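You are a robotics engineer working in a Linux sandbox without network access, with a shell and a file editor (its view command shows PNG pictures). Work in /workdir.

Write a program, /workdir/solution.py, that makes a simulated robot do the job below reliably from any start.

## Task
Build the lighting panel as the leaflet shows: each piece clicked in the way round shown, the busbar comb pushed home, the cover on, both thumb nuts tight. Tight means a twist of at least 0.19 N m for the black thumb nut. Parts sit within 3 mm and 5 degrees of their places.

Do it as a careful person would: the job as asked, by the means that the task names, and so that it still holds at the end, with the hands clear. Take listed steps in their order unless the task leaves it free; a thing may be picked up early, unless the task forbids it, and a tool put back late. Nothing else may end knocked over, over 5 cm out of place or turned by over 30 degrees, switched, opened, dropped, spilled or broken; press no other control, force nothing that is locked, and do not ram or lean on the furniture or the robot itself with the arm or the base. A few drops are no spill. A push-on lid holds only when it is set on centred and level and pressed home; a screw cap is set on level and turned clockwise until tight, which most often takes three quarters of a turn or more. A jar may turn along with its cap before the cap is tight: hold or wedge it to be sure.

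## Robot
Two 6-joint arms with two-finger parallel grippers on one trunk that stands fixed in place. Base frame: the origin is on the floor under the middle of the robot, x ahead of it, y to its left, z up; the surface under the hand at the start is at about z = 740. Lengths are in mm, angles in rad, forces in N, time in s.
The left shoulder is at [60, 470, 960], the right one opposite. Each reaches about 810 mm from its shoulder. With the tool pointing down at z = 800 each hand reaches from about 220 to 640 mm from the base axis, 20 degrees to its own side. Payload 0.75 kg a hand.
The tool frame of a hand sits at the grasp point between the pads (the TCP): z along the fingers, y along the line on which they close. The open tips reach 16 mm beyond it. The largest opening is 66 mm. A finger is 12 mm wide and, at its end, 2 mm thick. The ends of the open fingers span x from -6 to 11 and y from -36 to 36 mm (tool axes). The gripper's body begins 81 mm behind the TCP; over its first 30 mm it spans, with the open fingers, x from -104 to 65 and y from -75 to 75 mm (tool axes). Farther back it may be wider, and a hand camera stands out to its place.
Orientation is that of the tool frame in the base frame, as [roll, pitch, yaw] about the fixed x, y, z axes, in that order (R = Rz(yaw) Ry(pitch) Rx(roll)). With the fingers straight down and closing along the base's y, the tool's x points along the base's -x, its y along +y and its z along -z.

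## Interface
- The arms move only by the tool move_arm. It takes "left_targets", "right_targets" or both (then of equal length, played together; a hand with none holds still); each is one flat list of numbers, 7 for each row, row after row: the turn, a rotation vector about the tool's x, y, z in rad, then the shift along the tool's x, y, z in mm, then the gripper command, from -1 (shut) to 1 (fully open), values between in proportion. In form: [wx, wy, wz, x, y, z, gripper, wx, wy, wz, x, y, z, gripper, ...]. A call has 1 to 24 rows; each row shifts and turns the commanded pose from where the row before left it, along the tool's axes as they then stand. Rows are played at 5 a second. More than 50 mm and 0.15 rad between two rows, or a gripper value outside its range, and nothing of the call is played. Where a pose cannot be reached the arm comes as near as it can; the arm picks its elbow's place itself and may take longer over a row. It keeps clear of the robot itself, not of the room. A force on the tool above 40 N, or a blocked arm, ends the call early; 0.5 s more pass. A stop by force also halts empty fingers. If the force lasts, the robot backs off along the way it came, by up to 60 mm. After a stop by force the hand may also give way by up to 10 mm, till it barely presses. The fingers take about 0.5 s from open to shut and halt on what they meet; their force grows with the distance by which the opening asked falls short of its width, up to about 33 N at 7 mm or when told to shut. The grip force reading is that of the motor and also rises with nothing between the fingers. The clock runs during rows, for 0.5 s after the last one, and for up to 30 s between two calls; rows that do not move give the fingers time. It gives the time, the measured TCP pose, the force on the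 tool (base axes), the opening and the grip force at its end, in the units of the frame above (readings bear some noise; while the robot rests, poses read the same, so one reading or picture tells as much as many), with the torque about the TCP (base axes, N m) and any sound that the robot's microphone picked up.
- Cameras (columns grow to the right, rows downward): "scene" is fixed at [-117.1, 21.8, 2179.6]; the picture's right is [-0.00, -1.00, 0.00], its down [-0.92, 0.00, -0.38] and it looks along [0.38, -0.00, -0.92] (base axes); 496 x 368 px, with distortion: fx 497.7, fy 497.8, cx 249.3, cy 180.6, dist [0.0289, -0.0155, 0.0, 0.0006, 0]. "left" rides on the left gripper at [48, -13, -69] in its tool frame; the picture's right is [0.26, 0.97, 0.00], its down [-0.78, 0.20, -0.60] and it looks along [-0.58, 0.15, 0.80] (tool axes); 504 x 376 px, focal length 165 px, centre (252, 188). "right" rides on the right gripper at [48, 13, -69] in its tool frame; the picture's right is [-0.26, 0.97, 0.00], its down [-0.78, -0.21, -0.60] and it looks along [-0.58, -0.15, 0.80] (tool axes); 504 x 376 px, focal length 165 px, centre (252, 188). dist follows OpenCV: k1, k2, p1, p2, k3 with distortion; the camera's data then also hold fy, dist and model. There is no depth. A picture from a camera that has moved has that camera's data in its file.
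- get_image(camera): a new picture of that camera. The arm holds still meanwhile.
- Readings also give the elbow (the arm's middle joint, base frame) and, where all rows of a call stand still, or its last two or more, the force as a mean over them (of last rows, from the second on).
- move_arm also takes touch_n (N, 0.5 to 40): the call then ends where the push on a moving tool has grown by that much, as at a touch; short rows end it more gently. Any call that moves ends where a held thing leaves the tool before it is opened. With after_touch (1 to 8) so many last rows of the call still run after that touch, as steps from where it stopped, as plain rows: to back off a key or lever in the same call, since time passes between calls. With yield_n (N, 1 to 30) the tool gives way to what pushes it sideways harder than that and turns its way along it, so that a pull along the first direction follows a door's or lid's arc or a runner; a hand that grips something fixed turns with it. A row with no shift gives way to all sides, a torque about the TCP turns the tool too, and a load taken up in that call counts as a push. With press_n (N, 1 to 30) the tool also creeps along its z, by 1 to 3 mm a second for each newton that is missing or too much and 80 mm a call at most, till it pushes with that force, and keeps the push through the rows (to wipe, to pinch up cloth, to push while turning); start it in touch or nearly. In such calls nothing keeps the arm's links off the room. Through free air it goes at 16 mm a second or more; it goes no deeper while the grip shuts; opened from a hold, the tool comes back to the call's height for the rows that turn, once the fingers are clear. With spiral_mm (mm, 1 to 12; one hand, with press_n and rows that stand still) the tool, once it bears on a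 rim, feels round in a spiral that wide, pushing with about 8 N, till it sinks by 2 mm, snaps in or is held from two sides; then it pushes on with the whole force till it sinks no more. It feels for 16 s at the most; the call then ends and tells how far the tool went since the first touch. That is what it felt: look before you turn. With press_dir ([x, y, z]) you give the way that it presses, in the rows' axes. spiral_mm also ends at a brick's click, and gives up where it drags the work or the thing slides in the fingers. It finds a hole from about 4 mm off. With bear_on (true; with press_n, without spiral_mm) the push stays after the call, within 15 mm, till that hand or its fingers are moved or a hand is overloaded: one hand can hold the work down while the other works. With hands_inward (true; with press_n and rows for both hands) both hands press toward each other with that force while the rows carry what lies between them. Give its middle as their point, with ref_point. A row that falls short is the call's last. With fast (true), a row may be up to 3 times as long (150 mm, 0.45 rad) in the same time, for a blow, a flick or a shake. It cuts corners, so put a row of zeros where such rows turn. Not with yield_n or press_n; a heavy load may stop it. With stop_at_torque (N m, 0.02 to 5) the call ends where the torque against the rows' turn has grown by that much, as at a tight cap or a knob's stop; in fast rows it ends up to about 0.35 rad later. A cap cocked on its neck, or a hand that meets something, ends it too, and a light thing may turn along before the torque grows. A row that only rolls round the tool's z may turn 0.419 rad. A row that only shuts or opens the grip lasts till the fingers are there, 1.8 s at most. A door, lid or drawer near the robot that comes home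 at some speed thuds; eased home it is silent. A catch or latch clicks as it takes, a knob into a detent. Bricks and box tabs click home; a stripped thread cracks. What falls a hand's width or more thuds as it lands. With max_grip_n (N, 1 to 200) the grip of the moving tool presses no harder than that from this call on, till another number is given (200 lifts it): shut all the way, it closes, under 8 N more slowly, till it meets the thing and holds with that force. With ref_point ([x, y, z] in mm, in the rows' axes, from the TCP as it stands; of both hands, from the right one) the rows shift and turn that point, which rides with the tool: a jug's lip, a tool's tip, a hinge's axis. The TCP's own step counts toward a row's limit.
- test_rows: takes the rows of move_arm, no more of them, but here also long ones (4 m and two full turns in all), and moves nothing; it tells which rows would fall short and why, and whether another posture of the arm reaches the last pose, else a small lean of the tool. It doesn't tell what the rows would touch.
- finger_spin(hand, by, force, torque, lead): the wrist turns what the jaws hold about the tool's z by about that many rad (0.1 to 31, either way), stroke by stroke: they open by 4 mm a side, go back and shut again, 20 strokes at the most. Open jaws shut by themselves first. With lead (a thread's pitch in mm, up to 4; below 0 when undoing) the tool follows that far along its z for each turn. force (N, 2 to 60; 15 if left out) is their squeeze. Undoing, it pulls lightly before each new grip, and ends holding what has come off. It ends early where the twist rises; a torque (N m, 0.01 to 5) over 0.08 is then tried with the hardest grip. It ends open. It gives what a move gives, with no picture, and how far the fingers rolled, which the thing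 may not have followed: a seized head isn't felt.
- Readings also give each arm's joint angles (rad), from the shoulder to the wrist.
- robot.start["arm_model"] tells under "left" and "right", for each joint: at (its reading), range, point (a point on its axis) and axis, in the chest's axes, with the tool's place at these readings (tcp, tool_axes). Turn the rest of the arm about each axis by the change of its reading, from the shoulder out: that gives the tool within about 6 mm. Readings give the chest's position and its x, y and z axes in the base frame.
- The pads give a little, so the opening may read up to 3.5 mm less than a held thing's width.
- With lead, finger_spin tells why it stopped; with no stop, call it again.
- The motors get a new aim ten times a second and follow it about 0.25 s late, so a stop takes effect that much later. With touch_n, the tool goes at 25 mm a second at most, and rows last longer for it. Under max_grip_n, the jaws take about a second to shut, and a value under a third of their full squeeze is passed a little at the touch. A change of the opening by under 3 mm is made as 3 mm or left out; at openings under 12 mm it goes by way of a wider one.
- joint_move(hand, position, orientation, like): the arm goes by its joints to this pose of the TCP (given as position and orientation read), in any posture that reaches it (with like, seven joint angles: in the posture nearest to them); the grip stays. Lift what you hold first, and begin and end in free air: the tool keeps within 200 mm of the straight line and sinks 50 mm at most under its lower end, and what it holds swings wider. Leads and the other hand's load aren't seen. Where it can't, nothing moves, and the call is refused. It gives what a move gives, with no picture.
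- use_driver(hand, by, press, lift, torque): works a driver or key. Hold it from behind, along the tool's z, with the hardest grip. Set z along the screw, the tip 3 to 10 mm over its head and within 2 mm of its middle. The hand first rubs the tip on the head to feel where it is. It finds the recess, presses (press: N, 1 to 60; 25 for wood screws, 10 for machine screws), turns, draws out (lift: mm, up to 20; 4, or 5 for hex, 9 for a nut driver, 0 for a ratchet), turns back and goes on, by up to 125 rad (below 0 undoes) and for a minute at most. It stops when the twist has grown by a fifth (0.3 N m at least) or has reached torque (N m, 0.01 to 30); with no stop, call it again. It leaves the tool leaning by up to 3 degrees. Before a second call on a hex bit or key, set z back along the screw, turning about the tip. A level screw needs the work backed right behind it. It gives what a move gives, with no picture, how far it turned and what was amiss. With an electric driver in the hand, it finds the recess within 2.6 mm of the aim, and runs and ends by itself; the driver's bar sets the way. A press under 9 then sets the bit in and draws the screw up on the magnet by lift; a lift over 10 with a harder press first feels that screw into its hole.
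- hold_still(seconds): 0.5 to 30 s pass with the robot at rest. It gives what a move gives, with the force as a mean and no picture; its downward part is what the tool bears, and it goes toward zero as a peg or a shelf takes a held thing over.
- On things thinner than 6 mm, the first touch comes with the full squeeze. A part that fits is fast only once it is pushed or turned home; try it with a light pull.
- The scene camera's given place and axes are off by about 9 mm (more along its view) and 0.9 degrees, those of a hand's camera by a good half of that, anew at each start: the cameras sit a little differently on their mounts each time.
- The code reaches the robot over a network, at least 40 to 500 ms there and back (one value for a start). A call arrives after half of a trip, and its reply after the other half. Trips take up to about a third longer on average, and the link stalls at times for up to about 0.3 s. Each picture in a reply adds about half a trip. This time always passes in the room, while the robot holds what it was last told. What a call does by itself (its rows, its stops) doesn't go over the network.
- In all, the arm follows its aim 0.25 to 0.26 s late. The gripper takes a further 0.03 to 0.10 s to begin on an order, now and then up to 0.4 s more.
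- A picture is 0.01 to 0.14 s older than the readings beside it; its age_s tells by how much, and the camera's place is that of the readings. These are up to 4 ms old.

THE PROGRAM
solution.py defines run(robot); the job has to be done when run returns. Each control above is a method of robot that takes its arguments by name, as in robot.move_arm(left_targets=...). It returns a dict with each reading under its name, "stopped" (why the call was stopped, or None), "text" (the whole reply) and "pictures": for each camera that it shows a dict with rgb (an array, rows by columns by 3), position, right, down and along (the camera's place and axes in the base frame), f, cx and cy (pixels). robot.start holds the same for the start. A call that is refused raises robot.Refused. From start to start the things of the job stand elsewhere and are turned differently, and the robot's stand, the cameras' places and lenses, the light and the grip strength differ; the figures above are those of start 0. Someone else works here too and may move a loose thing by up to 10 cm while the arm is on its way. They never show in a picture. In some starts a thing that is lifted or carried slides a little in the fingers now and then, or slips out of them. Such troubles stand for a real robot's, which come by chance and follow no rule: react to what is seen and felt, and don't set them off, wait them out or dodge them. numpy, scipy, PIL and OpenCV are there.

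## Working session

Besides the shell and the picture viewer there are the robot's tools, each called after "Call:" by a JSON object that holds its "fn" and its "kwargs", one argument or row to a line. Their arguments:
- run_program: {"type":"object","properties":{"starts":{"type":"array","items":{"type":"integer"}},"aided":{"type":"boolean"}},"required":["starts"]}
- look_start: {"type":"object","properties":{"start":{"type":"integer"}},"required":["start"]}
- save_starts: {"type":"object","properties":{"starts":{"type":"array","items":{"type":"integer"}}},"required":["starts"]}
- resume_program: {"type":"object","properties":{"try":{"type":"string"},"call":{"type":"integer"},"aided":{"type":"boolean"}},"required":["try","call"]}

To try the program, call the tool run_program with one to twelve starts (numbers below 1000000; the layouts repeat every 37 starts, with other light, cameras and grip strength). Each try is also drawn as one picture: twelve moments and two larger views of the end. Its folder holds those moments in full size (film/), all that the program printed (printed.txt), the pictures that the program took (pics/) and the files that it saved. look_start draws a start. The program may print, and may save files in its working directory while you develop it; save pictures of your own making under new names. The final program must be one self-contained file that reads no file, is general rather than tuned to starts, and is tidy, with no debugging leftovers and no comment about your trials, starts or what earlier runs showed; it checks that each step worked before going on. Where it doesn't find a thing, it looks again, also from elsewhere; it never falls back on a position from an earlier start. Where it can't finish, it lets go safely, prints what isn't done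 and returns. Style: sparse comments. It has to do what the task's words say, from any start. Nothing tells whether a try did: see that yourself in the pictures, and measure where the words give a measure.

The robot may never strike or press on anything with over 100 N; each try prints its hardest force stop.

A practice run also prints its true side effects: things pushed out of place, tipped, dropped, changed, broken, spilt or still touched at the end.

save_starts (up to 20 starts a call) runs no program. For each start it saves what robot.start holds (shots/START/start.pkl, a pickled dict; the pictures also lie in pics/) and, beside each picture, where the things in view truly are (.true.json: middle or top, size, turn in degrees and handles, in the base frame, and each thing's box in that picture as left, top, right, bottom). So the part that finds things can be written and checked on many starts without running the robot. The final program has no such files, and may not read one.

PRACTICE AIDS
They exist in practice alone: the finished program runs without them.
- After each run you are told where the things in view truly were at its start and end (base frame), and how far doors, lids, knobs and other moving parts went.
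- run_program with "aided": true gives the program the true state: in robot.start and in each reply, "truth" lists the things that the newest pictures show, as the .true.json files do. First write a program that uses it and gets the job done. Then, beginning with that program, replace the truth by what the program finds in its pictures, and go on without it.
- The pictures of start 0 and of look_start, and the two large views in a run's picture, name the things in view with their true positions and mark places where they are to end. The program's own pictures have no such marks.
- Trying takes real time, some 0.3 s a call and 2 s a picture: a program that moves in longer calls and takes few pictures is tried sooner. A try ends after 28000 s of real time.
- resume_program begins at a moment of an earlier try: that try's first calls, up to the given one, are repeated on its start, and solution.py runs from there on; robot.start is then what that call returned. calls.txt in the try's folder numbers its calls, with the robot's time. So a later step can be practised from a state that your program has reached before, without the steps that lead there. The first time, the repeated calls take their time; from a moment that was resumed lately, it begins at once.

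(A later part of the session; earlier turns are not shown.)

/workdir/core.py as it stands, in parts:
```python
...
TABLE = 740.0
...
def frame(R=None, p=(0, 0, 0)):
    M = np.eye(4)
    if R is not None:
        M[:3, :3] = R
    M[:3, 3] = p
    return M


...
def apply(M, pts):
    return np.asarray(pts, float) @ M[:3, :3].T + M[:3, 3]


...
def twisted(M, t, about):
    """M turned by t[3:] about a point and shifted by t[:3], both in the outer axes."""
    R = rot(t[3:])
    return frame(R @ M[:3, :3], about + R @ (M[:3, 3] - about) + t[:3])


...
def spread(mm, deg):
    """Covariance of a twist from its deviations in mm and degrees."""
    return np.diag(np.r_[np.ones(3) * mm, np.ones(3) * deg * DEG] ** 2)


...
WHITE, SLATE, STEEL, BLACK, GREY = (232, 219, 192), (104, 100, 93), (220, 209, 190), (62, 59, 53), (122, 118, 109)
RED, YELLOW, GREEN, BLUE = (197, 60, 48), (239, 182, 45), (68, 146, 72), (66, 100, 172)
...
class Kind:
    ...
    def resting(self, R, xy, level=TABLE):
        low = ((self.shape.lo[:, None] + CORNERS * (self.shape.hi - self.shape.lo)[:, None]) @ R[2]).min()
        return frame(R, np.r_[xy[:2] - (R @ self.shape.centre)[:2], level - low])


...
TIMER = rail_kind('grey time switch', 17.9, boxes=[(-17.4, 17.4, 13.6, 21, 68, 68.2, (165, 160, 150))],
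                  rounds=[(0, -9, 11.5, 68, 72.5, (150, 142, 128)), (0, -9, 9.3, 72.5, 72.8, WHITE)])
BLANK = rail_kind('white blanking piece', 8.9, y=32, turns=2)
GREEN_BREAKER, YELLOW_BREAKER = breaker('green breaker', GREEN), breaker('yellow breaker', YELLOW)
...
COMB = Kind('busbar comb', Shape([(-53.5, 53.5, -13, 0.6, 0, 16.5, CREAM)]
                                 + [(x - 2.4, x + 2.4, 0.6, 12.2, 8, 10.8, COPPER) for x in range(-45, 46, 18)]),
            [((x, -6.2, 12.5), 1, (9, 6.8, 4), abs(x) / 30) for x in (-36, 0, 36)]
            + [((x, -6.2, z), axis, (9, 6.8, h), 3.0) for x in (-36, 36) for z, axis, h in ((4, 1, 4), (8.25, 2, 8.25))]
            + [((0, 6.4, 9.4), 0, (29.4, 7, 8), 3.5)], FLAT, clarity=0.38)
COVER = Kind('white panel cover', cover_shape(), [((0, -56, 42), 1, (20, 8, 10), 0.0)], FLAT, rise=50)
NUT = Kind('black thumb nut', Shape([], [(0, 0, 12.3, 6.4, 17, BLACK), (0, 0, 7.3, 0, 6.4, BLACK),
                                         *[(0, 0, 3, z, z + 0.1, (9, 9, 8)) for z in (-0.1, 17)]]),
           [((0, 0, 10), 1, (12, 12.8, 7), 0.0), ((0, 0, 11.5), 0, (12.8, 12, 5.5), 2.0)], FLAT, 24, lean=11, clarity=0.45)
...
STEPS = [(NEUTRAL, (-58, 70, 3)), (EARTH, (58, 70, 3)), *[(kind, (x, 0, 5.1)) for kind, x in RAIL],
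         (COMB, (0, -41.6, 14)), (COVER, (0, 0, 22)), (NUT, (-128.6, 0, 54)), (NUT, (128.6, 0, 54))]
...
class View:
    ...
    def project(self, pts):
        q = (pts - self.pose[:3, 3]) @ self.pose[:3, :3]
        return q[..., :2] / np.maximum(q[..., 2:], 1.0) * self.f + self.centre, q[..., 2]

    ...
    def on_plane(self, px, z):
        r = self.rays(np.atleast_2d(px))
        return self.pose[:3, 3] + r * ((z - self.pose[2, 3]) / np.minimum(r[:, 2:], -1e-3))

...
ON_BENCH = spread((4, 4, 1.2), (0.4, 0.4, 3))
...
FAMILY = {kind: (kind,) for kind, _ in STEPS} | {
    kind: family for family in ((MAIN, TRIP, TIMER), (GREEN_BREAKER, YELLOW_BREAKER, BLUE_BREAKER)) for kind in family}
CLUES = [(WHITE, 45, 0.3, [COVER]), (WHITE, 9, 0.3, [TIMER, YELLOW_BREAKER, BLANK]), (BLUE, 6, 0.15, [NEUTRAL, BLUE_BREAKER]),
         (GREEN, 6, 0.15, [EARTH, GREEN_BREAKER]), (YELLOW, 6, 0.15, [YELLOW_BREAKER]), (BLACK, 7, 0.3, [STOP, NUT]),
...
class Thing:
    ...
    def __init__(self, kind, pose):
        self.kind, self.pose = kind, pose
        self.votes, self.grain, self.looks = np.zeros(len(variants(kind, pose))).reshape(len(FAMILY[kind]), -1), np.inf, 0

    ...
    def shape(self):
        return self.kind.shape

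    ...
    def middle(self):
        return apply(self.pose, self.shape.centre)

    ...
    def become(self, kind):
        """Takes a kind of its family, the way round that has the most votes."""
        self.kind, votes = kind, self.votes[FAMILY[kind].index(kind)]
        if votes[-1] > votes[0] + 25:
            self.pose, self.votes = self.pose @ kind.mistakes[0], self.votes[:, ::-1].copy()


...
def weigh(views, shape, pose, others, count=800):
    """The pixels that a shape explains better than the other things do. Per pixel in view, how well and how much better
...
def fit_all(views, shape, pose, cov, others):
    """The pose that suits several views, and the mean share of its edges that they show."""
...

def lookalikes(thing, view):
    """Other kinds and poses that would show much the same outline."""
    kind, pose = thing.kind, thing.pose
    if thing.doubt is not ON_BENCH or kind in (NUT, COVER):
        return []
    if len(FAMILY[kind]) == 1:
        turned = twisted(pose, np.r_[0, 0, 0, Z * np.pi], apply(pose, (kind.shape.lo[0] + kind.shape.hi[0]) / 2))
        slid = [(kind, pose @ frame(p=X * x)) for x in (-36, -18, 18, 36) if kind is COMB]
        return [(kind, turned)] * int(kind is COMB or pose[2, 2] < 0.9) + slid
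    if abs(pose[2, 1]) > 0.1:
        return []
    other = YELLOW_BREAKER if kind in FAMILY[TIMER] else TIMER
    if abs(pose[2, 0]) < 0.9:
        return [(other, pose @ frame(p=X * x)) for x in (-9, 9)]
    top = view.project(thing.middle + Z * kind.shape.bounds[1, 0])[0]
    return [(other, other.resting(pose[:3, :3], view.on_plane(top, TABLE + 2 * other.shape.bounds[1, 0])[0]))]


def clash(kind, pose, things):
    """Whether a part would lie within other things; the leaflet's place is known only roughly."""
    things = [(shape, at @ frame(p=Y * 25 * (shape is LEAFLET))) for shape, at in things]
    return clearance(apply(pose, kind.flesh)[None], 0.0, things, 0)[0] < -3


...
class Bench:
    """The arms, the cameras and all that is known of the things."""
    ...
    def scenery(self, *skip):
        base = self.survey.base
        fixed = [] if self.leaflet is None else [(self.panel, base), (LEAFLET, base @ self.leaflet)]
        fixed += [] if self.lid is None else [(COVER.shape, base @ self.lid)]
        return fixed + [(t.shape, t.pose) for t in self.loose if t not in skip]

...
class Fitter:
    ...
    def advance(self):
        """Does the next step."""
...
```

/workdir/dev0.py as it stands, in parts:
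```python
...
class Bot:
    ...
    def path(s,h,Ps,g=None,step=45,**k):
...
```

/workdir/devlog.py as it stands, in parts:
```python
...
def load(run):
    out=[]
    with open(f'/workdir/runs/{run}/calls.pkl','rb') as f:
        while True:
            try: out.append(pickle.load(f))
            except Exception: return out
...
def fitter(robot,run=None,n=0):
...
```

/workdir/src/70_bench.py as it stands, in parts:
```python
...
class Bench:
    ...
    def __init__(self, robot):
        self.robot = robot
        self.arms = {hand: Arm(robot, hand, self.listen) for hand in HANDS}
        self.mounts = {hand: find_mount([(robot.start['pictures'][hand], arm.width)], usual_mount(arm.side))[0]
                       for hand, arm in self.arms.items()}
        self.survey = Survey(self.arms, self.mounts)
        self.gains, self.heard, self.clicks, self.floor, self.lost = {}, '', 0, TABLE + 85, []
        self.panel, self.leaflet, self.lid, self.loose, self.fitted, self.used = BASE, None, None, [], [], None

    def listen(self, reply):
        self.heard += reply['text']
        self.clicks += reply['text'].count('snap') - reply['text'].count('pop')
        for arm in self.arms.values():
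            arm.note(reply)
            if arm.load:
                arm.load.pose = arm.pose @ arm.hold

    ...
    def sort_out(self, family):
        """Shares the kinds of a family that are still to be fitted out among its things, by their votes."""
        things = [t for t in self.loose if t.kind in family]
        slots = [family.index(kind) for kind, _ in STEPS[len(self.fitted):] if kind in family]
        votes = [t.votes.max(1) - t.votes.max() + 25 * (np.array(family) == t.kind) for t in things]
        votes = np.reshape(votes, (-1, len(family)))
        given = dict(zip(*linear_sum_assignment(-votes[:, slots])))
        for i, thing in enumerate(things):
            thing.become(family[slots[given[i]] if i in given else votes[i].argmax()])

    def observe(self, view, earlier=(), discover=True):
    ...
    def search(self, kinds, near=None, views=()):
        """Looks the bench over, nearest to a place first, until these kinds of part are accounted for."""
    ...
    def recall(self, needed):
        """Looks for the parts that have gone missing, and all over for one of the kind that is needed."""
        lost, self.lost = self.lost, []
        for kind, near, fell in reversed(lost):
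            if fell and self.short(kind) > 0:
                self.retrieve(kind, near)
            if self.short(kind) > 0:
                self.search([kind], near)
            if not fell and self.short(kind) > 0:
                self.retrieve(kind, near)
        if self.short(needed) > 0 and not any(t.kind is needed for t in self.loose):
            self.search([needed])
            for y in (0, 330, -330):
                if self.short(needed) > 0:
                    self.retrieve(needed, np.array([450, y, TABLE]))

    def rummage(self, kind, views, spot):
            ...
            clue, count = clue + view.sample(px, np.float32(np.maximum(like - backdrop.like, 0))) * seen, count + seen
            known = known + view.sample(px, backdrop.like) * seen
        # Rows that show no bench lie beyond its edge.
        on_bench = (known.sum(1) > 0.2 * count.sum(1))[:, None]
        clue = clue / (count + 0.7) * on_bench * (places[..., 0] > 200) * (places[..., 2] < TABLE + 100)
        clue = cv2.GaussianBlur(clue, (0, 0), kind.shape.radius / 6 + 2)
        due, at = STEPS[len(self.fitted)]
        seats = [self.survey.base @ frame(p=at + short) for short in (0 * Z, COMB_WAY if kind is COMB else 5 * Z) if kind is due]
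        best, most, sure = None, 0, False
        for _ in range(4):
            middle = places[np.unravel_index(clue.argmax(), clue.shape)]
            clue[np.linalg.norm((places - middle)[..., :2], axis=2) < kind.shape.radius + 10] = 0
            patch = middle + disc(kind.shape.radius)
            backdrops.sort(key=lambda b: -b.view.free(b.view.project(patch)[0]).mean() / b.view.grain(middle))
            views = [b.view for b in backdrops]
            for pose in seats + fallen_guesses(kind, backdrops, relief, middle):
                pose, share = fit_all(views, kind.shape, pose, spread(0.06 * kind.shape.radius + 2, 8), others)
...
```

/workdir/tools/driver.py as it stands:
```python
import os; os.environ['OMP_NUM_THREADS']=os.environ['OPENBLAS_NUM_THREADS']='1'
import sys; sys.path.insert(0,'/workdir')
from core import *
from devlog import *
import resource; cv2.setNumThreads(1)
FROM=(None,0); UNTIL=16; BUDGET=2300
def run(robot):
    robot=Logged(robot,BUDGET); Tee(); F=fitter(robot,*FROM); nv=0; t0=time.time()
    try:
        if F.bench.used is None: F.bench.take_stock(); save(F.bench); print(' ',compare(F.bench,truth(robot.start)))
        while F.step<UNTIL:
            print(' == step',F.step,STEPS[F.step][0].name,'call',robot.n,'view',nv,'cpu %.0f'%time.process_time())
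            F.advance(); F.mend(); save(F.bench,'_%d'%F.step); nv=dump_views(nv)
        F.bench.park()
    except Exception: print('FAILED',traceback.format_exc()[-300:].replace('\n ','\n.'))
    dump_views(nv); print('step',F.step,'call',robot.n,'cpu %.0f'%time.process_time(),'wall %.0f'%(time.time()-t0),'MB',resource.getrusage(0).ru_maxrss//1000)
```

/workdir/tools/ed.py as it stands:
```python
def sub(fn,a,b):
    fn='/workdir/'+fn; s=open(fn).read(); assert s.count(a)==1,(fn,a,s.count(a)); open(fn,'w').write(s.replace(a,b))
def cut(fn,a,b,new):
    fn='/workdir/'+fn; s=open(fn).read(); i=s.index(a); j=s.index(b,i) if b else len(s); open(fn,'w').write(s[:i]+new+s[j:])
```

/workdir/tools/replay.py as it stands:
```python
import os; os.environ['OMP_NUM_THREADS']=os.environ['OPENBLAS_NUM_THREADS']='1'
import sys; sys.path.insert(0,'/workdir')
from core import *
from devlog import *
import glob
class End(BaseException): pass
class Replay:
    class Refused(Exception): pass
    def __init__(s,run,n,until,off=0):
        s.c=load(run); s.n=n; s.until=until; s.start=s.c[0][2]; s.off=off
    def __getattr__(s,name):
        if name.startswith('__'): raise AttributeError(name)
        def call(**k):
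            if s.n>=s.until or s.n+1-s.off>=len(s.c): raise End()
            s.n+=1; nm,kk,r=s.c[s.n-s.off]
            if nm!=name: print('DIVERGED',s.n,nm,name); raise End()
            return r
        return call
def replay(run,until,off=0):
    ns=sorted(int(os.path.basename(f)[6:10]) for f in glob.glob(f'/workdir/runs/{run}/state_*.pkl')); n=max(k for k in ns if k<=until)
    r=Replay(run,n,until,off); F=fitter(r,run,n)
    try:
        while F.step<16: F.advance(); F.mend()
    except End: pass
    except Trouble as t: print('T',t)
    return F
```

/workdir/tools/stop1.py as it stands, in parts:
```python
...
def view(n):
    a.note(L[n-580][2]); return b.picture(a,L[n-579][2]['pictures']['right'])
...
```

```bash
cd /workdir && cat src/92_fit.py
```

```text
# ---------------------------------------------------------------- fitting

FIRM = (8, 15, 20, 24, 28, 32)
SPOTS = np.mgrid[-3:3.1:0.5, -3:3.1:0.5].reshape(2, -1).T


class Seating:
    """Brings a held part into its seat. Offsets and misses are in the base's axes."""

    def __init__(self, hands, arm, seat, lean=np.zeros(3)):
        self.hands, self.bench, self.arm, self.seat, self.lean = hands, hands.bench, arm, seat, lean
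        self.local, self.axes = inv(self.bench.survey.base) @ seat, self.bench.survey.base[:3, :3]

    @property
    def foot(self):
        return self.arm.hold[:3, 3]

    @property
    def miss(self):
        t = gap(self.seat, self.arm.pose @ self.arm.hold)
        return np.r_[t[:3] @ self.axes, t[3:] @ self.axes / DEG]

    def tool(self, offset):
        return shifted(self.seat, self.axes @ offset) @ inv(self.arm.hold)

    def sight(self, view=None):
        """Measures the part and the seat in one picture."""
        bench = self.bench
        view = view or self.hands.inspect(self.arm)
        fit = Fit(view, bench.panel, bench.survey.base, bench.survey.doubt(view), bench.scenery()[1:])
        SHOW[-1][1].append((bench.panel, fit.pose))
        self.seat = fit.pose @ self.local
        say('   panel', fit.share, six(fit.twist), 'miss', self.miss)

    def arrive(self, way):
        """Follows the offsets of a way in, looking at each."""
        self.bench.park(self.bench.other(self.arm))
        self.sight(self.hands.carry(self.arm, shifted(self.seat, self.axes @ way[0])))
        for offset in way[1:]:
            self.hover(offset)
            self.sight()
        self.bench.heard = ''

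    def hover(self, offset, within=(1.2, 1.2, 2.0)):
        M = self.tool(offset)
        if np.abs(self.miss[3:]).max() > 0.6 or norm(self.miss[:3] - offset) > 14:
            self.arm.line(M)
        self.arm.settle(M, self.foot, np.abs(self.axes @ within), 4)
        say('   hover', np.array(offset), self.miss)

    def bear(self, force, offset, aside=0.8):
        push = self.axes @ (self.lean * aside - Z * force)
        self.arm.bear(self.tool(offset), self.foot, [push / 2, push])
        say('   bear', force, np.array(offset), self.miss, self.arm.force)

    def sink(self, spot):
        """Lowers the part until it rests on something."""
        for _ in range(6):
            goal = self.miss[2] - 5
            self.bear(1.5, (*spot, goal))
            if self.miss[2] > goal + 2:
                break

    def pecks(self, rim, window, tries=7):
        """Sets the part down at one spot after another; yields whether it has passed the height of the rim."""
        belief, trim = np.exp(-0.5 * (SPOTS ** 2).sum(1) / 1.1 ** 2), np.zeros(2)

        def passes(spots):
            return np.exp(-0.5 * (((spots[..., None, :] - SPOTS) / window) ** 4).sum(-1))

        for k in range(tries):
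            spot = SPOTS[(passes(SPOTS) @ belief).argmax()]
            self.hover((*spot, rim + 3), (0.9, 0.8, 2.0))
            self.arm.nudge(self.seat[:3, 3] + self.axes @ (*spot, rim - 2), self.foot)
            say('   nudged', self.miss)
            self.sink(spot + trim)
            yield self.miss[2] < rim - 2.6
            belief *= 1 - 0.9 * passes(self.miss[:2])
            trim = np.clip(trim + 0.5 * (spot - self.miss[:2]), -1.5, 1.5)
            self.arm.relax()
            if k % 2:
                self.hover((*spot, rim + 4))
                self.sight()

    def click(self):
        """Presses ever harder, and a little towards the neighbour, until the part snaps in."""
        for force in (2, *FIRM):
            if not self.bench.clicked and (force > 2 or self.miss[0] * self.lean[0] < -0.7):
                try:
                    self.bear(force, np.clip(self.miss[:3], (-1, -0.5, -20), (0, 0.5, 20)), 3 + 0.05 * force)
                except Trouble:
                    if not self.bench.clicked:
                        raise
        return self.bench.clicked

    def give_up(self, offset):
        self.arm.misfit = True
        self.arm.line(self.tool((*self.miss[:2], offset[2])))
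        raise Trouble('the %s did not go in' % self.arm.load.kind.name)


def way_in(kind):
    if kind in (NEUTRAL, EARTH):
        return [(0, 0, 20), (0, 0, 9)]
    if kind is STOP:
        return [(4, 0, 75), (2.5, 0, 55), (1.5, 0, 10)]
    return [(7 if kind is BLANK else 12, 0, 20), (2.5, 0, 10)]


BUILT = functools.reduce(lambda shape, step: shape.plus(step[0].shape, step[1]), STEPS[2:-2], BASE)
CLIPPED = 12
WAYS = (True, False), (False, True)


class Fitter:
    """Does the job, step by step."""

    def __init__(self, robot):
        self.bench = Bench(robot)
        self.hands, self.unclipped = Hands(self.bench), 0
        self.grasps = functools.cache(lambda kind: Grasps(kind, self.bench.arms.values()))

    @property
    def step(self):
        return len(self.bench.fitted)

    def plan(self, kind, at, failures):
        """The plan for a part of this kind; a nut that the panel would screen off is fetched before it is built up."""
        bench, base = self.bench, self.bench.survey.base
        for arm in bench.arms.values():
            if arm.load and (arm.load.kind is not kind or arm.misfit):
                self.put_down(arm)
        bench.recall(kind)
        things = [t for t in bench.loose if t.kind is kind]
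        if not things:
            raise Trouble('the %s was not found' % kind.name)
        held = [t for t in things if any(arm.load is t for arm in bench.arms.values())] or list(filter(self.in_place, things))
        behind = [t for t in bench.loose
                  if t.kind is NUT and norm((apply(inv(base), t.middle) - (0, 200, 0)) / (260, 150, 100)) < 1]
        for nut in behind if kind is not NUT and not held and len(failures) < 3 else ():
            plan = Plan(bench, nut, self.grasps(NUT), base @ frame(p=STEPS[-1][1]), failures)
            plan.things.append((BUILT, base))
            if plan.moves and plan.taking(nut.pose)[0].min() > plan.first.min() + 1:
                return plan
        seat = base @ frame(p=at + COMB_WAY * (kind is COMB))
        return min((Plan(bench, thing, self.grasps(kind), seat, failures) for thing in held or things), key=lambda p: p.cost)

    def in_place(self, thing):
        """Whether a part lies in the place of this step, or only wants pushing or turning home."""
        kind, at = STEPS[self.step]
        local = inv(self.bench.survey.base) @ thing.pose
        miss = min((gap(frame(p=at) @ turn, local) for turn in kind.turns), key=lambda t: norm(t[3:]))
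        middle, half = {NUT: (Z * 2, (4, 4, 9)), COMB: (COMB_WAY / 2, (3.5, 13, 3.5))}.get(kind, (Z, (3.5, 3.5, 5.5)))
        return thing.kind is kind and (np.abs(miss[:3] - middle) < half).all() and norm(miss[3:]) < 12 * DEG

    def mount(self, thing):
        bench = self.bench
        bench.loose.remove(thing)
        if thing.kind is COVER:
            bench.lid = frame(p=STEPS[self.step][1])
        else:
            bench.panel = bench.panel.plus(thing.shape, STEPS[self.step][1])
        bench.fitted.append(thing.kind)
        bench.heard = ''

    def clip(self, arm, thing, grasp, seat):
        way, on_rail = way_in(thing.kind), thing.kind not in (NEUTRAL, EARTH)
        seating = Seating(self.hands, arm, seat, -X * on_rail)
        seating.arrive(way)
        for k, sunk in enumerate(seating.pecks(4.8, (3.0, 1.0) if on_rail else (0.9, 0.9))):
            if (sunk or k > 2) and seating.click() or (sunk and not on_rail):
                break
        else:
            seating.give_up(way[0])
        self.hands.release(arm, 9)
        self.secure(thing)

    def thumb(self, kind, at):
        top = kind.shape.bounds[1, 2]
        self.hands.press(np.add(at, (0, 10, 68) if top > 60 else (0, 0, top)), -Z, attitudes((0, 12, 24)), 0, FIRM)

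    def secure(self, thing):
        """Presses a part that has not snapped in yet from above."""
        for _ in range(2):
            if not self.bench.clicked:
                self.thumb(*STEPS[self.step])
        if not self.bench.clicked:
            raise Trouble('the %s did not click in' % thing.kind.name)
        self.mount(thing)

    def mend(self):
        """Presses the parts again, the nearest to the newest first, while fewer are heard to be in than should be."""
        clipped, newest = STEPS[:min(self.step, CLIPPED)], STEPS[self.step - 1][1]
        for kind, at in sorted(clipped, key=lambda step: norm(np.subtract(step[1], newest))):
            if self.bench.clicks + self.unclipped < len(clipped):
                with contextlib.suppress(Trouble):
                    self.recover()
                    self.thumb(kind, at)
        self.unclipped, self.bench.heard = max(len(clipped) - self.bench.clicks, 0), ''

    def comb(self, arm, thing, grasp, seat):
        seating = Seating(self.hands, arm, seat)
        seating.arrive([(0, 0, 45), (0, 0, 10)])
        if not any(seating.pecks(5.0, (0.9, 3.0))):
            seating.give_up((0, 0, 45))
        self.hands.release(arm, 6)
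        self.push_home(thing)

    def push_home(self, comb):
        leans = [rot(X * a * DEG) @ rot(Z * s * np.pi / 2) @ DOWN for a in (20, 27, 35, 45, 55) for s in BOTH]
        home, miss = np.array(STEPS[self.step][1]), COMB_WAY
        for forces in ((8, 14, 20), (14, 20, 26), (20, 26, 32)):
            miss = self.placed(comb, self.hands.press(home + (0, miss[1] - 17, 6), Y, leans, 46, forces, 3 - miss[1]))
            if norm(miss[:3]) < 2.5 and norm(miss[3:]) < 4:
                return self.mount(comb)
            if norm(miss[[0, 2]]) > 3 or norm(miss[3:]) > 8:
                break
        raise Trouble('the comb did not go home')

    def placed(self, thing, arm=None):
        """How far the part of this step is seen to be from its place, in mm and degrees."""
        bench, place = self.bench, frame(p=STEPS[self.step][1])
        views = [bench.picture(arm)] if arm else bench.look(thing.middle, 130 + thing.shape.radius)
        if not views:
            raise Trouble('the %s cannot be looked at' % thing.kind.name)
        view, others = views[0], bench.scenery(thing)[1:]
        seated = thing.shape, bench.survey.base @ place
        base = Fit(view, bench.panel, bench.survey.base, bench.survey.doubt(view), [*others, seated]).pose
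        others.append((bench.panel, base))
        last = inv(bench.survey.base) @ thing.pose
        fits = [Fit(view, thing.shape, base @ pose, spread((2.5, 2.5, 0.5 if thing.kind is COMB else 2.5), 1.5), others)
                for pose in (place, last, shifted(place, (last - place)[:3, 3] / 2))]
        fit = max(fits, key=lambda f: f.share + 0.03 * (f is fits[0]))
        miss = gap(place, inv(base) @ fit.pose) / np.repeat([1, DEG], 3)
        SHOW.append((view, [(thing.shape, fit.pose), (bench.panel, base)]))
        say('   placed', *[f.share for f in fits], np.array(weigh([view], thing.shape, fit.pose, others)), miss)
        if fit.share < 0.3:
            bench.forget(thing, True)
            raise Trouble('the %s is not in its place' % thing.kind.name)
        thing.pose = bench.survey.base @ inv(base) @ fit.pose
        return miss

    def cover(self, arm, thing, grasp, seat):
        seating = Seating(self.hands, arm, seat)
        seating.arrive([(0, 0, 50), (0, 0, 36)])
        if not any(seating.miss[2] < 2.5 for _ in seating.pecks(22.0, (0.8, 0.8), 10)):
            seating.give_up((0, 0, 50))
        self.hands.release(arm, 9)
        self.check_cover(thing, arm)

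    def check_cover(self, cover, arm=None):
        miss = self.placed(cover, arm)
        if norm(miss[:3]) > 3 or norm(miss[3:]) > 2:
            raise Trouble('the cover is not seated')
        self.mount(cover)

    def nut(self, arm, thing, grasp, seat):
        if arm.load:
            seating = Seating(self.hands, arm, seat)
            seating.arrive([(0, 0, 36), (0, 0, 26)])
            self.thread(arm, seating)
            self.tighten(arm, seating.seat[:3, 3])
        else:
            self.hands.grasp(arm, thing, grasp, frame(seat[:3, :3], thing.pose[:3, 3]))
            self.tighten(arm, np.r_[thing.pose[:2, 3], seat[2, 3]])
        miss = self.placed(thing, arm)
        if norm(miss[:2]) > 3 or miss[2] > 2.8:
            raise Trouble('the nut has not run down its stud')
        self.mount(thing)

    def thread(self, arm, seating):
        """Sets the nut down and wriggles it until it drops over the stud."""
        for _ in seating.pecks(14.5, (0.8, 0.8), 24):
            for by in (0.4, -0.8, 0.4):
                if seating.miss[2] > 12:
                    arm.roll(by)
                    say('   wriggle', seating.miss)
            if seating.miss[2] < 12 and norm(seating.miss[:2]) < 3.5:
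                seating.sink(seating.miss[:2])
                if seating.miss[2] < 0.5:
                    arm.line(seating.tool((*seating.miss[:2], 36)))
                    arm.hold = arm.taken = arm.hold @ frame(rot(X * np.pi), Z * 23.4)
                    raise Changed('the nut is upside down')
                if seating.miss[2] < 8.5:
                    return
        seating.give_up((0, 0, 36))

    def tighten(self, arm, foot):
        """Turns the nut in strokes short enough to pass the modules, until two in a row meet a firm twist.
        Near a stroke's end that may be a finger on a module, so the second one must come early."""
        base, R = self.bench.survey.base, arm.pose[:3, :3]
        middle = frame(R, foot + Z * 8.5 - R[:, 2] * TIP[2])
        panel = [(self.bench.panel, shifted(base, foot - apply(base, STEPS[self.step][1])))]
        centre, twists, sweep = (arm.solve(middle) - arm.offset)[5], [0.06] * 5, SWEEP
        while sweep > 5.5 * TRIM and (sweep_room(middle[None], sweep, panel)[0] < 3.2 or abs(centre) + sweep > 2.93):
            sweep -= TRIM
        firm = tight = misses = turned = 0
        arm.load = None
        arm.relax()
        while not tight and misses < 3 and turned < 48:
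            arm.jaws(34, rest=1)
            drag = -arm.roll(centre - sweep - arm.read[5], 0.35)
            sweep = max(sweep - TRIM * (drag > np.median(twists) + 0.17), 4 * TRIM)
            start = middle @ frame(rot(Z * -sweep))
            arm.square(start, TIP)
            arm.settle(start, TIP, 2.5, 3)
            arm.jaws(0, rest=0)
            misses, turned = 0 if 20 < arm.width < 28 else misses + 1, turned + 2 * sweep - 0.14
            before, firm = firm, self.stroke(arm, centre + sweep, twists, firm)
            say('   stroke', turned / 6.28, sweep / DEG, drag, np.array(twists[-3:]) * 100, arm.width, gap(start, arm.pose)[:3],
                (arm.read[5] - centre) / DEG)
            early = arm.read[5] < centre + 10 * DEG
            tight, sweep = before and firm and early, max(sweep - TRIM * (firm and not early), 4 * TRIM)
        self.hands.release(arm, 34 - arm.width)
        if not tight:
            raise Trouble('the nut did not get tight')

    def stroke(self, arm, end, twists, slow):
        """Rolls the wrist on to an angle, noting the twists; true if it stopped at one well above the wrist's own friction."""
        while (left := end - arm.read[5]) > 0.06 and 20 < arm.width < 28:
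            beyond = np.array(twists) - np.median(twists)
            twists.append(arm.roll(min(left, 0.07 if slow or beyond[-1] > 0.1 else 0.32)))
            if twists[-1] - np.median(twists) > (0.26 if (beyond > 0.1).sum() < 25 else 0.22):
                return True
        return False

    def recover(self):
        """Brings the arms into a known state after a trouble."""
        for arm in self.bench.arms.values():
            if arm.emptied:
                arm.span = -1, 70
                arm.jaws(0, rest=1)
                if arm.width > 3:
                    self.hands.shed(arm)
                else:
                    self.bench.forget(arm.load, True)
                    arm.load = None
            if arm.adrift and arm.away:
                with contextlib.suppress(Trouble):
                    arm.push(gap(arm.pose, arm.place(arm.raised(arm.q, 30)))[:3])
                arm.anchor()

    def advance(self):
        """Does the next step."""
        step, failures, changes, drags, finishes = self.step, [], [], 0, 0
        kind, at = STEPS[step]
        fit, finish = {COMB: (self.comb, self.push_home), COVER: (self.cover, self.check_cover),
                       NUT: (self.nut, None)}.get(kind, (self.clip, self.secure))
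        acts = {'take': self.hands.take, 'set': self.hands.lay, 'pass': self.hands.receive, 'fit': fit}
        for _ in range(40):
            move = None
            try:
                self.recover()
                plan = self.plan(kind, at, failures + changes[2:])
                patient = finishes < (3 if kind is NUT or not plan.moves else 1)
                in_place = plan.holder is None and patient and self.in_place(plan.thing)
                finishes += in_place
                if in_place and finish:
                    move = ()
                    say('  finish', 'call', self.bench.robot.n)
                    return finish(plan.thing)
                if plan.awkward and not in_place and drags < 6 and (drag := plan.dragging(WAYS[drags % 2])):
                    drags += 1
                    say('  drag', plan.first.min(), 'call', self.bench.robot.n)
                    self.hands.drag(plan.thing, *drag)
                    continue
                if not plan.moves:
                    if plan.holder is not None:
                        self.put_down(plan.arms[plan.holder])
                    else:
                        self.bench.forget(plan.thing, True)
                    raise Trouble('found no way to bring the %s' % kind.name)
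                what, arm, k, pose = plan.moves[-1 if in_place else 0]
                grasp = plan.grasps.pose[k], plan.grasps.width[k], plan.grasps.opening[k]
                move = what, arm, grasp[0]
                say(' ', ' '.join(w + a.hand[0].upper() for w, a, _, _ in plan.moves), k, 'cost', plan.cost, 'call', self.bench.robot.n,
                    'tilt', np.arccos(min(1, -(pose @ grasp[0])[2, 2])) / DEG, 'room', float(arm.room(pose @ grasp[0])))
                acts[what](arm, plan.thing, grasp, pose)
            except Trouble as trouble:
                say('  trouble at call', self.bench.robot.n)
                print('Setback: %s.' % trouble)
                (changes if isinstance(trouble, Changed) else failures).append(move)
                if len(failures) > 6 or failures.count(None) > 2:
                    break
            if self.step > step:
                return
        raise Trouble('the %s could not be fitted' % kind.name)

    def put_down(self, arm):
        """Leaves what the arm holds on the bench."""
        for rank in (0, 0, 12, 30):
            plan = Plan(self.bench, arm.load, self.grasps(arm.load.kind), self.bench.survey.base)
            plan.stage()
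            costs = plan.staged[:, plan.holder, -1] + plan.staged.min((1, 2))
            if np.isfinite(costs).sum() > rank:
                with contextlib.suppress(Trouble):
                    self.hands.lay(arm, arm.load, None, plan.spots[np.argsort(costs)[rank]])
                self.recover()
            if not arm.load:
                return
        self.hands.shed(arm)

    def leave(self):
        """Lets go of everything and takes the hands away."""
        for arm in sorted(self.bench.arms.values(), key=lambda a: not a.load):
            for _ in range(3):
                try:
                    self.recover()
                    if arm.load:
                        self.put_down(arm)
                    self.bench.park(arm)
                    break
                except (Trouble, self.bench.robot.Refused) as trouble:
                    print('The %s hand was not cleared: %s.' % (arm.hand, trouble))


def run(robot):
    fitter = Fitter(robot)
    try:
        fitter.bench.take_stock()
        while fitter.step < len(STEPS):
            fitter.advance()
            fitter.mend()
        print('All parts are on, but not all are clicked in.' if fitter.unclipped else 'The panel is built.')
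    except (Trouble, robot.Refused) as trouble:
        print('Gave up: %s. Not fitted: %s.' % (trouble, ', '.join(kind.name for kind, _ in STEPS[fitter.step:])))
    finally:
        fitter.leave()
```

```bash
cd /workdir && export OMP_NUM_THREADS=1 OPENBLAS_NUM_THREADS=1; cat > /tmp/r4.py <<'E'
import sys; sys.path.insert(0,'/workdir/tools')
from replay import *
import core
orum=Bench.rummage; core.say=lambda *a:None
def rum(self,kind,views,spot):
    t=orum(self,kind,views,spot)
    if t:
        w=weigh(views,kind.shape,t.pose,self.scenery(t)); sh=fit_all(views,kind.shape,t.pose,spread(1,1),self.scenery(t))[1]
        print(self.robot.n,t.middle.round(),'share %.2f'%sh,np.array(w),flush=True)
    return t
Bench.rummage=rum
replay_=Replay('060_start397',543,1600); F=fitter(replay_,'060_start397',543)
try: F.advance()
except End: pass
E
(timeout 1500 python /tmp/r4.py > /tmp/r4.out 2>&1 &) ; sleep 5; python - <<'E'
import sys; sys.path.insert(0,'tools')
from ed import *
cut('src/65_find.py','def lookalikes(thing, view):','def clash(kind','''def lookalikes(thing, view):
    """Other kinds and poses that would show much the same outline."""
    kind, pose, found = thing.kind, thing.pose, []
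    if thing.doubt is not ON_BENCH or kind in (NUT, COVER):
        return []
    if len(FAMILY[kind]) == 1:
        turned = twisted(pose, np.r_[0, 0, 0, Z * np.pi], apply(pose, (kind.shape.lo[0] + kind.shape.hi[0]) / 2))
        found += [(kind, turned)] * int(kind is COMB or pose[2, 2] < 0.9)
        found += [(kind, pose @ frame(p=X * x)) for x in (-36, -18, 18, 36) if kind is COMB]
    others = [other for other in BODIES if other not in FAMILY[kind]]
    for other in others if len(others) < len(BODIES) and abs(pose[2, 1]) < 0.1 else ():
        own, half = kind.shape.hi[0, 0], other.shape.hi[0, 0]
        if abs(pose[2, 0]) < 0.9:
            found += [(other, pose @ frame(p=X * x)) for x in {own - half, half - own}]
        else:
            top = view.project(thing.middle + Z * own)[0]
            found.append((other, other.resting(pose[:3, :3], view.on_plane(top, TABLE + 2 * half)[0])))
    return found


''')
sub('src/65_find.py',"""CLUES = [(WHITE, 45, 0.3, [COVER]), (WHITE, 9, 0.3, [TIMER, YELLOW_BREAKER, BLANK]), (BLUE""","""BODIES = [TIMER, YELLOW_BREAKER, BLANK]
CLUES = [(WHITE, 45, 0.3, [COVER]), (WHITE, 9, 0.3, BODIES), (BLUE""")
E
grep -n "def cut" -A6 tools/ed.py; sed -n '/^def lookalikes/,/^def clash/p' src/65_find.py; sed -n 1,60p src/20_shape.py
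```

```text
3:def cut(fn,a,b,new):
4-    fn='/workdir/'+fn; s=open(fn).read(); i=s.index(a); j=s.index(b,i) if b else len(s); open(fn,'w').write(s[:i]+new+s[j:])
def lookalikes(thing, view):
    """Other kinds and poses that would show much the same outline."""
    kind, pose, found = thing.kind, thing.pose, []
    if thing.doubt is not ON_BENCH or kind in (NUT, COVER):
        return []
    if len(FAMILY[kind]) == 1:
        turned = twisted(pose, np.r_[0, 0, 0, Z * np.pi], apply(pose, (kind.shape.lo[0] + kind.shape.hi[0]) / 2))
        found += [(kind, turned)] * int(kind is COMB or pose[2, 2] < 0.9)
        found += [(kind, pose @ frame(p=X * x)) for x in (-36, -18, 18, 36) if kind is COMB]
    others = [other for other in BODIES if other not in FAMILY[kind]]
    for other in others if len(others) < len(BODIES) and abs(pose[2, 1]) < 0.1 else ():
        own, half = kind.shape.hi[0, 0], other.shape.hi[0, 0]
        if abs(pose[2, 0]) < 0.9:
            found += [(other, pose @ frame(p=X * x)) for x in {own - half, half - own}]
        else:
            top = view.project(thing.middle + Z * own)[0]
            found.append((other, other.resting(pose[:3, :3], view.on_plane(top, TABLE + 2 * half)[0])))
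    return found


def clash(kind, pose, things):
# ---------------------------------------------------------------- shapes

CORNERS = np.array(list(itertools.product((0, 1), repeat=3)))
BOX_EDGES = np.array([(a, b) for a in range(8) for b in range(a) if bin(a ^ b).count('1') == 1])
RING = np.c_[np.cos(np.arange(17) * np.pi / 8), np.sin(np.arange(17) * np.pi / 8), np.zeros(17)]


class Shape:
    """Boxes (x0, x1, y0, y1, z0, z1, colour) and upright cylinders (x, y, radius, z0, z1, colour)."""

    def __init__(self, boxes, cylinders=()):
        self.boxes, self.cylinders = list(boxes), list(cylinders)
        rows = self.boxes + [(x - r, x + r, y - r, y + r, a, b, c) for x, y, r, a, b, c in cylinders]
        span = np.sort(np.array([r[:6] for r in rows], float).reshape(-1, 3, 2), axis=2)
        self.lo, self.hi = span[..., 0], span[..., 1]
        self.colour = np.array([r[6] for r in rows], float)
        self.round = np.arange(len(rows)) >= len(boxes)
        self.bounds = np.array([self.lo.min(0), self.hi.max(0)])
        self.centre, self.corners = self.bounds.mean(0), self.bounds[0] + CORNERS * (self.bounds[1] - self.bounds[0])
        self.radius = norm(self.bounds[1] - self.centre)
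        lines = []
        for lo, hi, is_round in zip(self.lo, self.hi, self.round):
            flat = hi[2] - lo[2] < 0.5
            if is_round:
                for z in (hi[2],) if flat else (lo[2], hi[2]):
                    ring = RING * (hi[0] - lo[0]) * 0.506 + np.r_[(lo + hi)[:2] / 2, z]
                    lines += list(zip(ring[:-1], ring[1:]))
            else:
                lines += [e for e in (lo + CORNERS * (hi - lo))[BOX_EDGES] if not flat or e[:, 2].min() == hi[2]]
        self.lines = np.array(lines)

    def plus(self, other, at):
        """This shape with another one added at a place."""
        x, y, z = at
        return Shape(self.boxes + [(*np.add(b[:6], (x, x, y, y, z, z)), b[6]) for b in other.boxes],
                     self.cylinders + [(*np.add(c[:5], (x, y, 0, z, z)), c[5]) for c in other.cylinders])

    def segments(self, eye):
        """Its edges, with the outlines that the cylinders show to this eye."""
        lines = [self.lines]
        for lo, hi in zip(self.lo[self.round], self.hi[self.round]):
            mid, r = (lo + hi)[:2] / 2, (hi[0] - lo[0]) / 2
            d = eye[:2] - mid
            turn = np.arccos(min(1.0, r / max(norm(d), 1e-6)))
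            for a in np.arctan2(d[1], d[0]) + np.array([turn, -turn]):
                p = mid + r * np.array([np.cos(a), np.sin(a)])
                lines.append([[np.r_[p, lo[2]], np.r_[p, hi[2]]]])
        return np.concatenate(lines)

    def hit(self, eye, rays):
        """Depth, colour and normal where the rays first meet it."""
        rays = np.where(np.abs(rays) < 1e-7, 1e-7, rays).astype(np.float32)
        near, far = [], []
        for k in range(3):
            a = np.outer(1 / rays[:, k], (self.lo[:, k] - eye[k]).astype(np.float32))
            b = np.outer(1 / rays[:, k], (self.hi[:, k] - eye[k]).astype(np.float32))
            near.append(np.minimum(a, b))
            far.append(np.maximum(a, b))
        if self.round.any():
            c = (self.lo + self.hi)[self.round, :2] / 2 - eye[:2]
```

```bash
cd /workdir && export OMP_NUM_THREADS=1 OPENBLAS_NUM_THREADS=1; python - <<'E'
import sys; sys.path.insert(0,'tools')
from ed import *
sub('src/65_find.py',"""        self.kind, self.pose = kind, pose
        self.votes,""","""        self.kind, self.pose, self.spare = kind, pose, False
        self.votes,""")
sub('src/70_bench.py',"""            thing.become(family[slots[given[i]] if i in given else votes[i].argmax()])
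""","""            thing.spare = i not in given
            thing.become(family[votes[i].argmax() if thing.spare else slots[given[i]]])
""")
sub('src/70_bench.py',"""            self.search([needed])
            for y""","""            self.loose = [t for t in self.loose if not t.spare]
            self.search([needed])
            for y""")
sub('src/70_bench.py',"best, most, sure = None, 0, False","best, most, sure = None, 150, False")
E
cp core.py /tmp/core_old.py; ./build.sh; python /tmp/s1.py 060_start397 "(447,-343)" | cut -c1-150 | head -40; cat tools/sv.py; cat /tmp/r4.out
```

```text
examine call 26 grain 2.83 0
  -> None
examine call 26 grain 2.83 0
  -> None
examine call 26 grain 2.81 1
    yellow breaker [ 450. -335.  749.] share 0.39 [316.73   0.7    0.49   0.8 ]
  -> yellow breaker
examine call 26 grain 2.81 1
    black earth leakage trip [ 443. -323.  758.] share 0.33 [235.27   0.56   0.28   0.82]
    white blanking piece [ 445. -343.  749.] share 0.75 [426.56   0.85   0.69   0.95]
  -> white blanking piece
examine call 28 grain 1.12 12
    white blanking piece [ 445. -344.  749.] share 0.68 [2195.69    0.84    0.73    0.57]
    yellow breaker [ 435. -345.  749.] share 0.41 [2069.24    0.76    0.64    0.46]
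  -> None
view 0 call 28 grain 1.12 [('white blanking piece', 1)]
examine call 36 grain 1.48 14
    white blanking piece [ 443. -345.  748.] share 0.78 [2018.68    0.84    0.71    1.  ]
    yellow breaker [ 440. -341.  748.] share 0.41 [1435.62    0.67    0.41    1.  ]
  -> None
view 1 call 36 grain 1.48 [('white blanking piece', 2)]
16 things, shift [-3.51 -4.77  0.13], bad []
import sys; sys.path.insert(0,'/workdir')
from devlog import *
from core import *
import glob, json
def truths(s):
    t=json.load(open(f'/workdir/shots/{s%37}/pics/000_scene.true.json')); t=t['things'] if isinstance(t,dict) else t
    return [x for x in t if x['name'] in KINDS]
def tpose(t,shift):
    k=KINDS[t['name']]; R=rot(Z*t['yaw']*DEG)
    if t['tilt']: R=R@(rot(X*np.pi/2) if k in(NEUTRAL,EARTH) else np.array([[0,0,1],[0,-1,0],[1,0,0.]]))
    return Thing(k,k.resting(R,np.array(t['centre'])+shift))
def survey(run):
    """bench after survey, its views, true things in the bench's frame"""
    n=int(sorted(glob.glob(f'/workdir/runs/{run}/state_*.pkl'))[0].split('state_')[1][:4]); b=restore(run,n); L=load(run); V=[]
    b.floor=TABLE+85
    for a in b.arms.values(): a.note(L[0][2])
    V=[b.picture(a,L[0][2]['pictures'][h]) for h,a in b.arms.items()]
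    for i,(nm,k,r) in enumerate(L[1:n+1],1):
        if nm=='get_image': V.append(b.picture(b.arms[k['camera']],r['pictures'][k['camera']])); V[-1].call=i
        else:
            for a in b.arms.values(): a.note(r)
    for h in HANDS:
        own=[v for v in V if v.hand==h]; b.gains[h]=b.gains[h]*colour_cast(own[:6],b.survey.base)
        for v in own: v.balance(b.gains[h])
    b.panel=BASE
    T=truths(int(run.split('start')[1])); c=np.array([t['centre'] for t in T]); m=np.array([t.middle for t in b.loose])
    d=m[np.linalg.norm(c[:,None]-m,axis=2).argmin(1)]-c; ok=np.linalg.norm(d-np.median(d,0),axis=1)<8
    A=np.c_[np.ones(len(c)),c[:,:2]]; co=np.linalg.lstsq(A[ok],d[ok],rcond=None)[0]
    return b,V,[tpose(t,s) for t,s in zip(T,A@co)]
def crop(v,p,r=70,s=200,things=()):
    px,dp=v.project(p); h=r*v.f/dp; k=s/2/h
    M=np.array([[-k,0,s/2+k*px[0]],[0,-k,s/2+k*px[1]]])
    im=cv2.warpAffine(np.clip(v.rgb*(1-.4*v.hidden[...,None]),0,255).astype(np.uint8)[:,:,::-1],M,(s,s),flags=cv2.INTER_CUBIC)
    for sh,pose in things:
        for q in Edges(v,sh,pose,step=1.5).px: cv2.circle(im,tuple(np.rint(M@np.r_[q,1]).astype(int).tolist()),0,(255,0,255),-1)
    return im
```

```bash
cd /workdir/tools && export OMP_NUM_THREADS=1 OPENBLAS_NUM_THREADS=1; timeout 570 python sv6.py $(cd ../runs; ls -d 060_* 059_*) 2>&1 | cut -c1-330; cat /tmp/r4.out
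```

```text
059_start387 views 14 / 17 ok 16 [] missing [] cpu 16 margins [2, 32, 37, 58, 127, 147, 159, 163]
059_start386 views 18 / 22 ok 16 [] missing [] cpu 23 margins [33, 40, 48, 72, 74, 233]
059_start389 views 14 / 15 ok 16 [] missing [] cpu 19 margins [10, 13, 19, 57, 176, 243, 248]
059_start388 views 29 / 31 ok 16 [] missing [] cpu 43 margins [21, 69, 169]
059_start390 views 16 / 20 ok 16 [] missing [] cpu 22 margins [24, 25, 73, 84, 88, 110, 138, 161, 254]
059_start391 views 23 / 25 ok 16 [] missing [] cpu 26 1:['end stop@[ 211. -120.]( breaker 114)'] [-end stop] margins [1, 15, 146, 222, 257]
059_start392 views 18 / 20 ok 16 [] missing [] cpu 27 margins [1, 57, 126, 205, 257]
060_start394 views 14 / 16 ok 16 [] missing [] cpu 19 margins [0, 4, 26, 47, 57, 101, 155, 267]
059_start393 views 20 / 23 ok 16 [] missing [] cpu 25 margins [10, 28, 91, 110, 261, 278]
060_start395 views 14 / 17 ok 16 [] missing [] cpu 23 margins [25, 29, 39, 45, 65, 88, 102, 108, 139]
060_start396 views 15 / 19 ok 16 [] missing [] cpu 26 margins [30, 76, 88, 89, 102, 197, 203, 264]
060_start398 views 15 / 16 ok 16 [] missing [] cpu 23 margins [24, 48, 171, 181]
060_start397 views 26 / 44 ok 16 [] missing [] cpu 35 margins [0, 9, 156, 174, 204]
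060_start399 views 15 / 15 ok 16 [] missing [] cpu 23 margins [11, 104, 134, 158, 159, 170, 292]
060_start400 views 19 / 21 ok 16 [] missing [] cpu 27 margins [79, 105, 122, 212, 213, 219, 224]
060_start401 views 17 / 20 ok 16 [] missing [] cpu 26 margins [5, 13, 79, 89, 103, 154, 197, 275]
678 [389. 115. 828.] share 0.49 [144.31   0.79   0.12   0.11]
```

```bash
cd /workdir && export OMP_NUM_THREADS=1 OPENBLAS_NUM_THREADS=1; pgrep -f r4.py; cat /tmp/r4.out; grep -n "def note" -A16 src/50_arm.py; python - <<'E'
import sys; sys.path.insert(0,'tools')
from ed import *
sub('src/70_bench.py',"""        self.gains, self.heard, self.clicks, self.floor, self.lost = {}, '', 0, TABLE + 85, []
""","""        self.gains, self.heard, self.clicks, self.floor, self.lost, self.time = {}, '', 0, TABLE + 85, [], 0.0
""")
sub('src/70_bench.py',"""        self.heard += reply['text']
""","""        self.heard, self.time = self.heard + reply['text'], reply['time_s']
""")
sub('src/92_fit.py',"""        kind, at = STEPS[step]
        fit, finish""","""        (kind, at), deadline = STEPS[step], self.bench.time + PATIENCE
        fit, finish""")
sub('src/92_fit.py',"if len(failures) > 6 or failures.count(None) > 2:","if len(failures) > 6 or failures.count(None) > 2 or self.bench.time > deadline:")
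sub('src/92_fit.py',"""CLIPPED = 12
""","""CLIPPED = 12
PATIENCE = 3000
""")
E
./build.sh; cp core.py core_061.py; cp tools/driver.py solution.py
python - <<'E'
import sys; sys.path.insert(0,'/workdir')
from devlog import *
L=load('060_start394')[:5]; print([ (n,r.get('time_s')) for n,k,r in L])
E
(cd tools; timeout 2000 python sv6.py $(cd ../runs; ls -d 054_* 053_* 052_* 051_*) > /tmp/sv6.out 2>&1 &)
```

```text
15033
15035
678 [389. 115. 828.] share 0.49 [144.31   0.79   0.12   0.11]
Setback: the fingers missed the white blanking piece.
887 [389. 115. 846.] share 0.50 [104.97   0.76   0.14   0.06]
79:    def note(self, reply):
80-        h = self.hand
81-        if h + '_position' in reply:
82-            self.told = frame(Rotation.from_euler('xyz', reply[h + '_orientation']).as_matrix(), reply[h + '_position'])
83-            self.read = inverse(self.shoulder, self.told)[0]
84-            self.width = reply.get(h + '_width', getattr(self, 'width', 66.0))
85-            self.force = np.array(reply.get(h + '_ft_force', np.zeros(3)))
86-
87-    @property
88-    def q(self):
89-        return self.read + self.offset
90-
91-    @property
92-    def pose(self):
93-        return self.place(self.q)
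94-
95-    @property
[('start', 0.0), ('joint_move', 2.1), ('move_arm', 6.5), ('joint_move', 7.3), ('move_arm', 9.5)]
```

```bash
cd /workdir && grep -n "listen" src/*.py; python - <<'E'
import sys; sys.path.insert(0,'/workdir')
from devlog import *
L=load('060_start394'); print({(n,'time_s' in r) for n,k,r in L})
E
```

```text
src/50_arm.py:68:    def __init__(self, robot, hand, listen):
src/50_arm.py:69:        self.robot, self.hand, self.listen = robot, hand, listen
src/50_arm.py:179:            self.listen(reply)
src/50_arm.py:275:        self.listen(reply)
src/50_arm.py:289:                self.listen(self.robot.joint_move(hand=self.hand, position=M[:3, 3].tolist(), like=like.tolist(),
src/70_bench.py:22:        self.arms = {hand: Arm(robot, hand, self.listen) for hand in HANDS}
src/70_bench.py:29:    def listen(self, reply):
{('start', True), ('get_image', False), ('joint_move', True), ('move_arm', True)}
```

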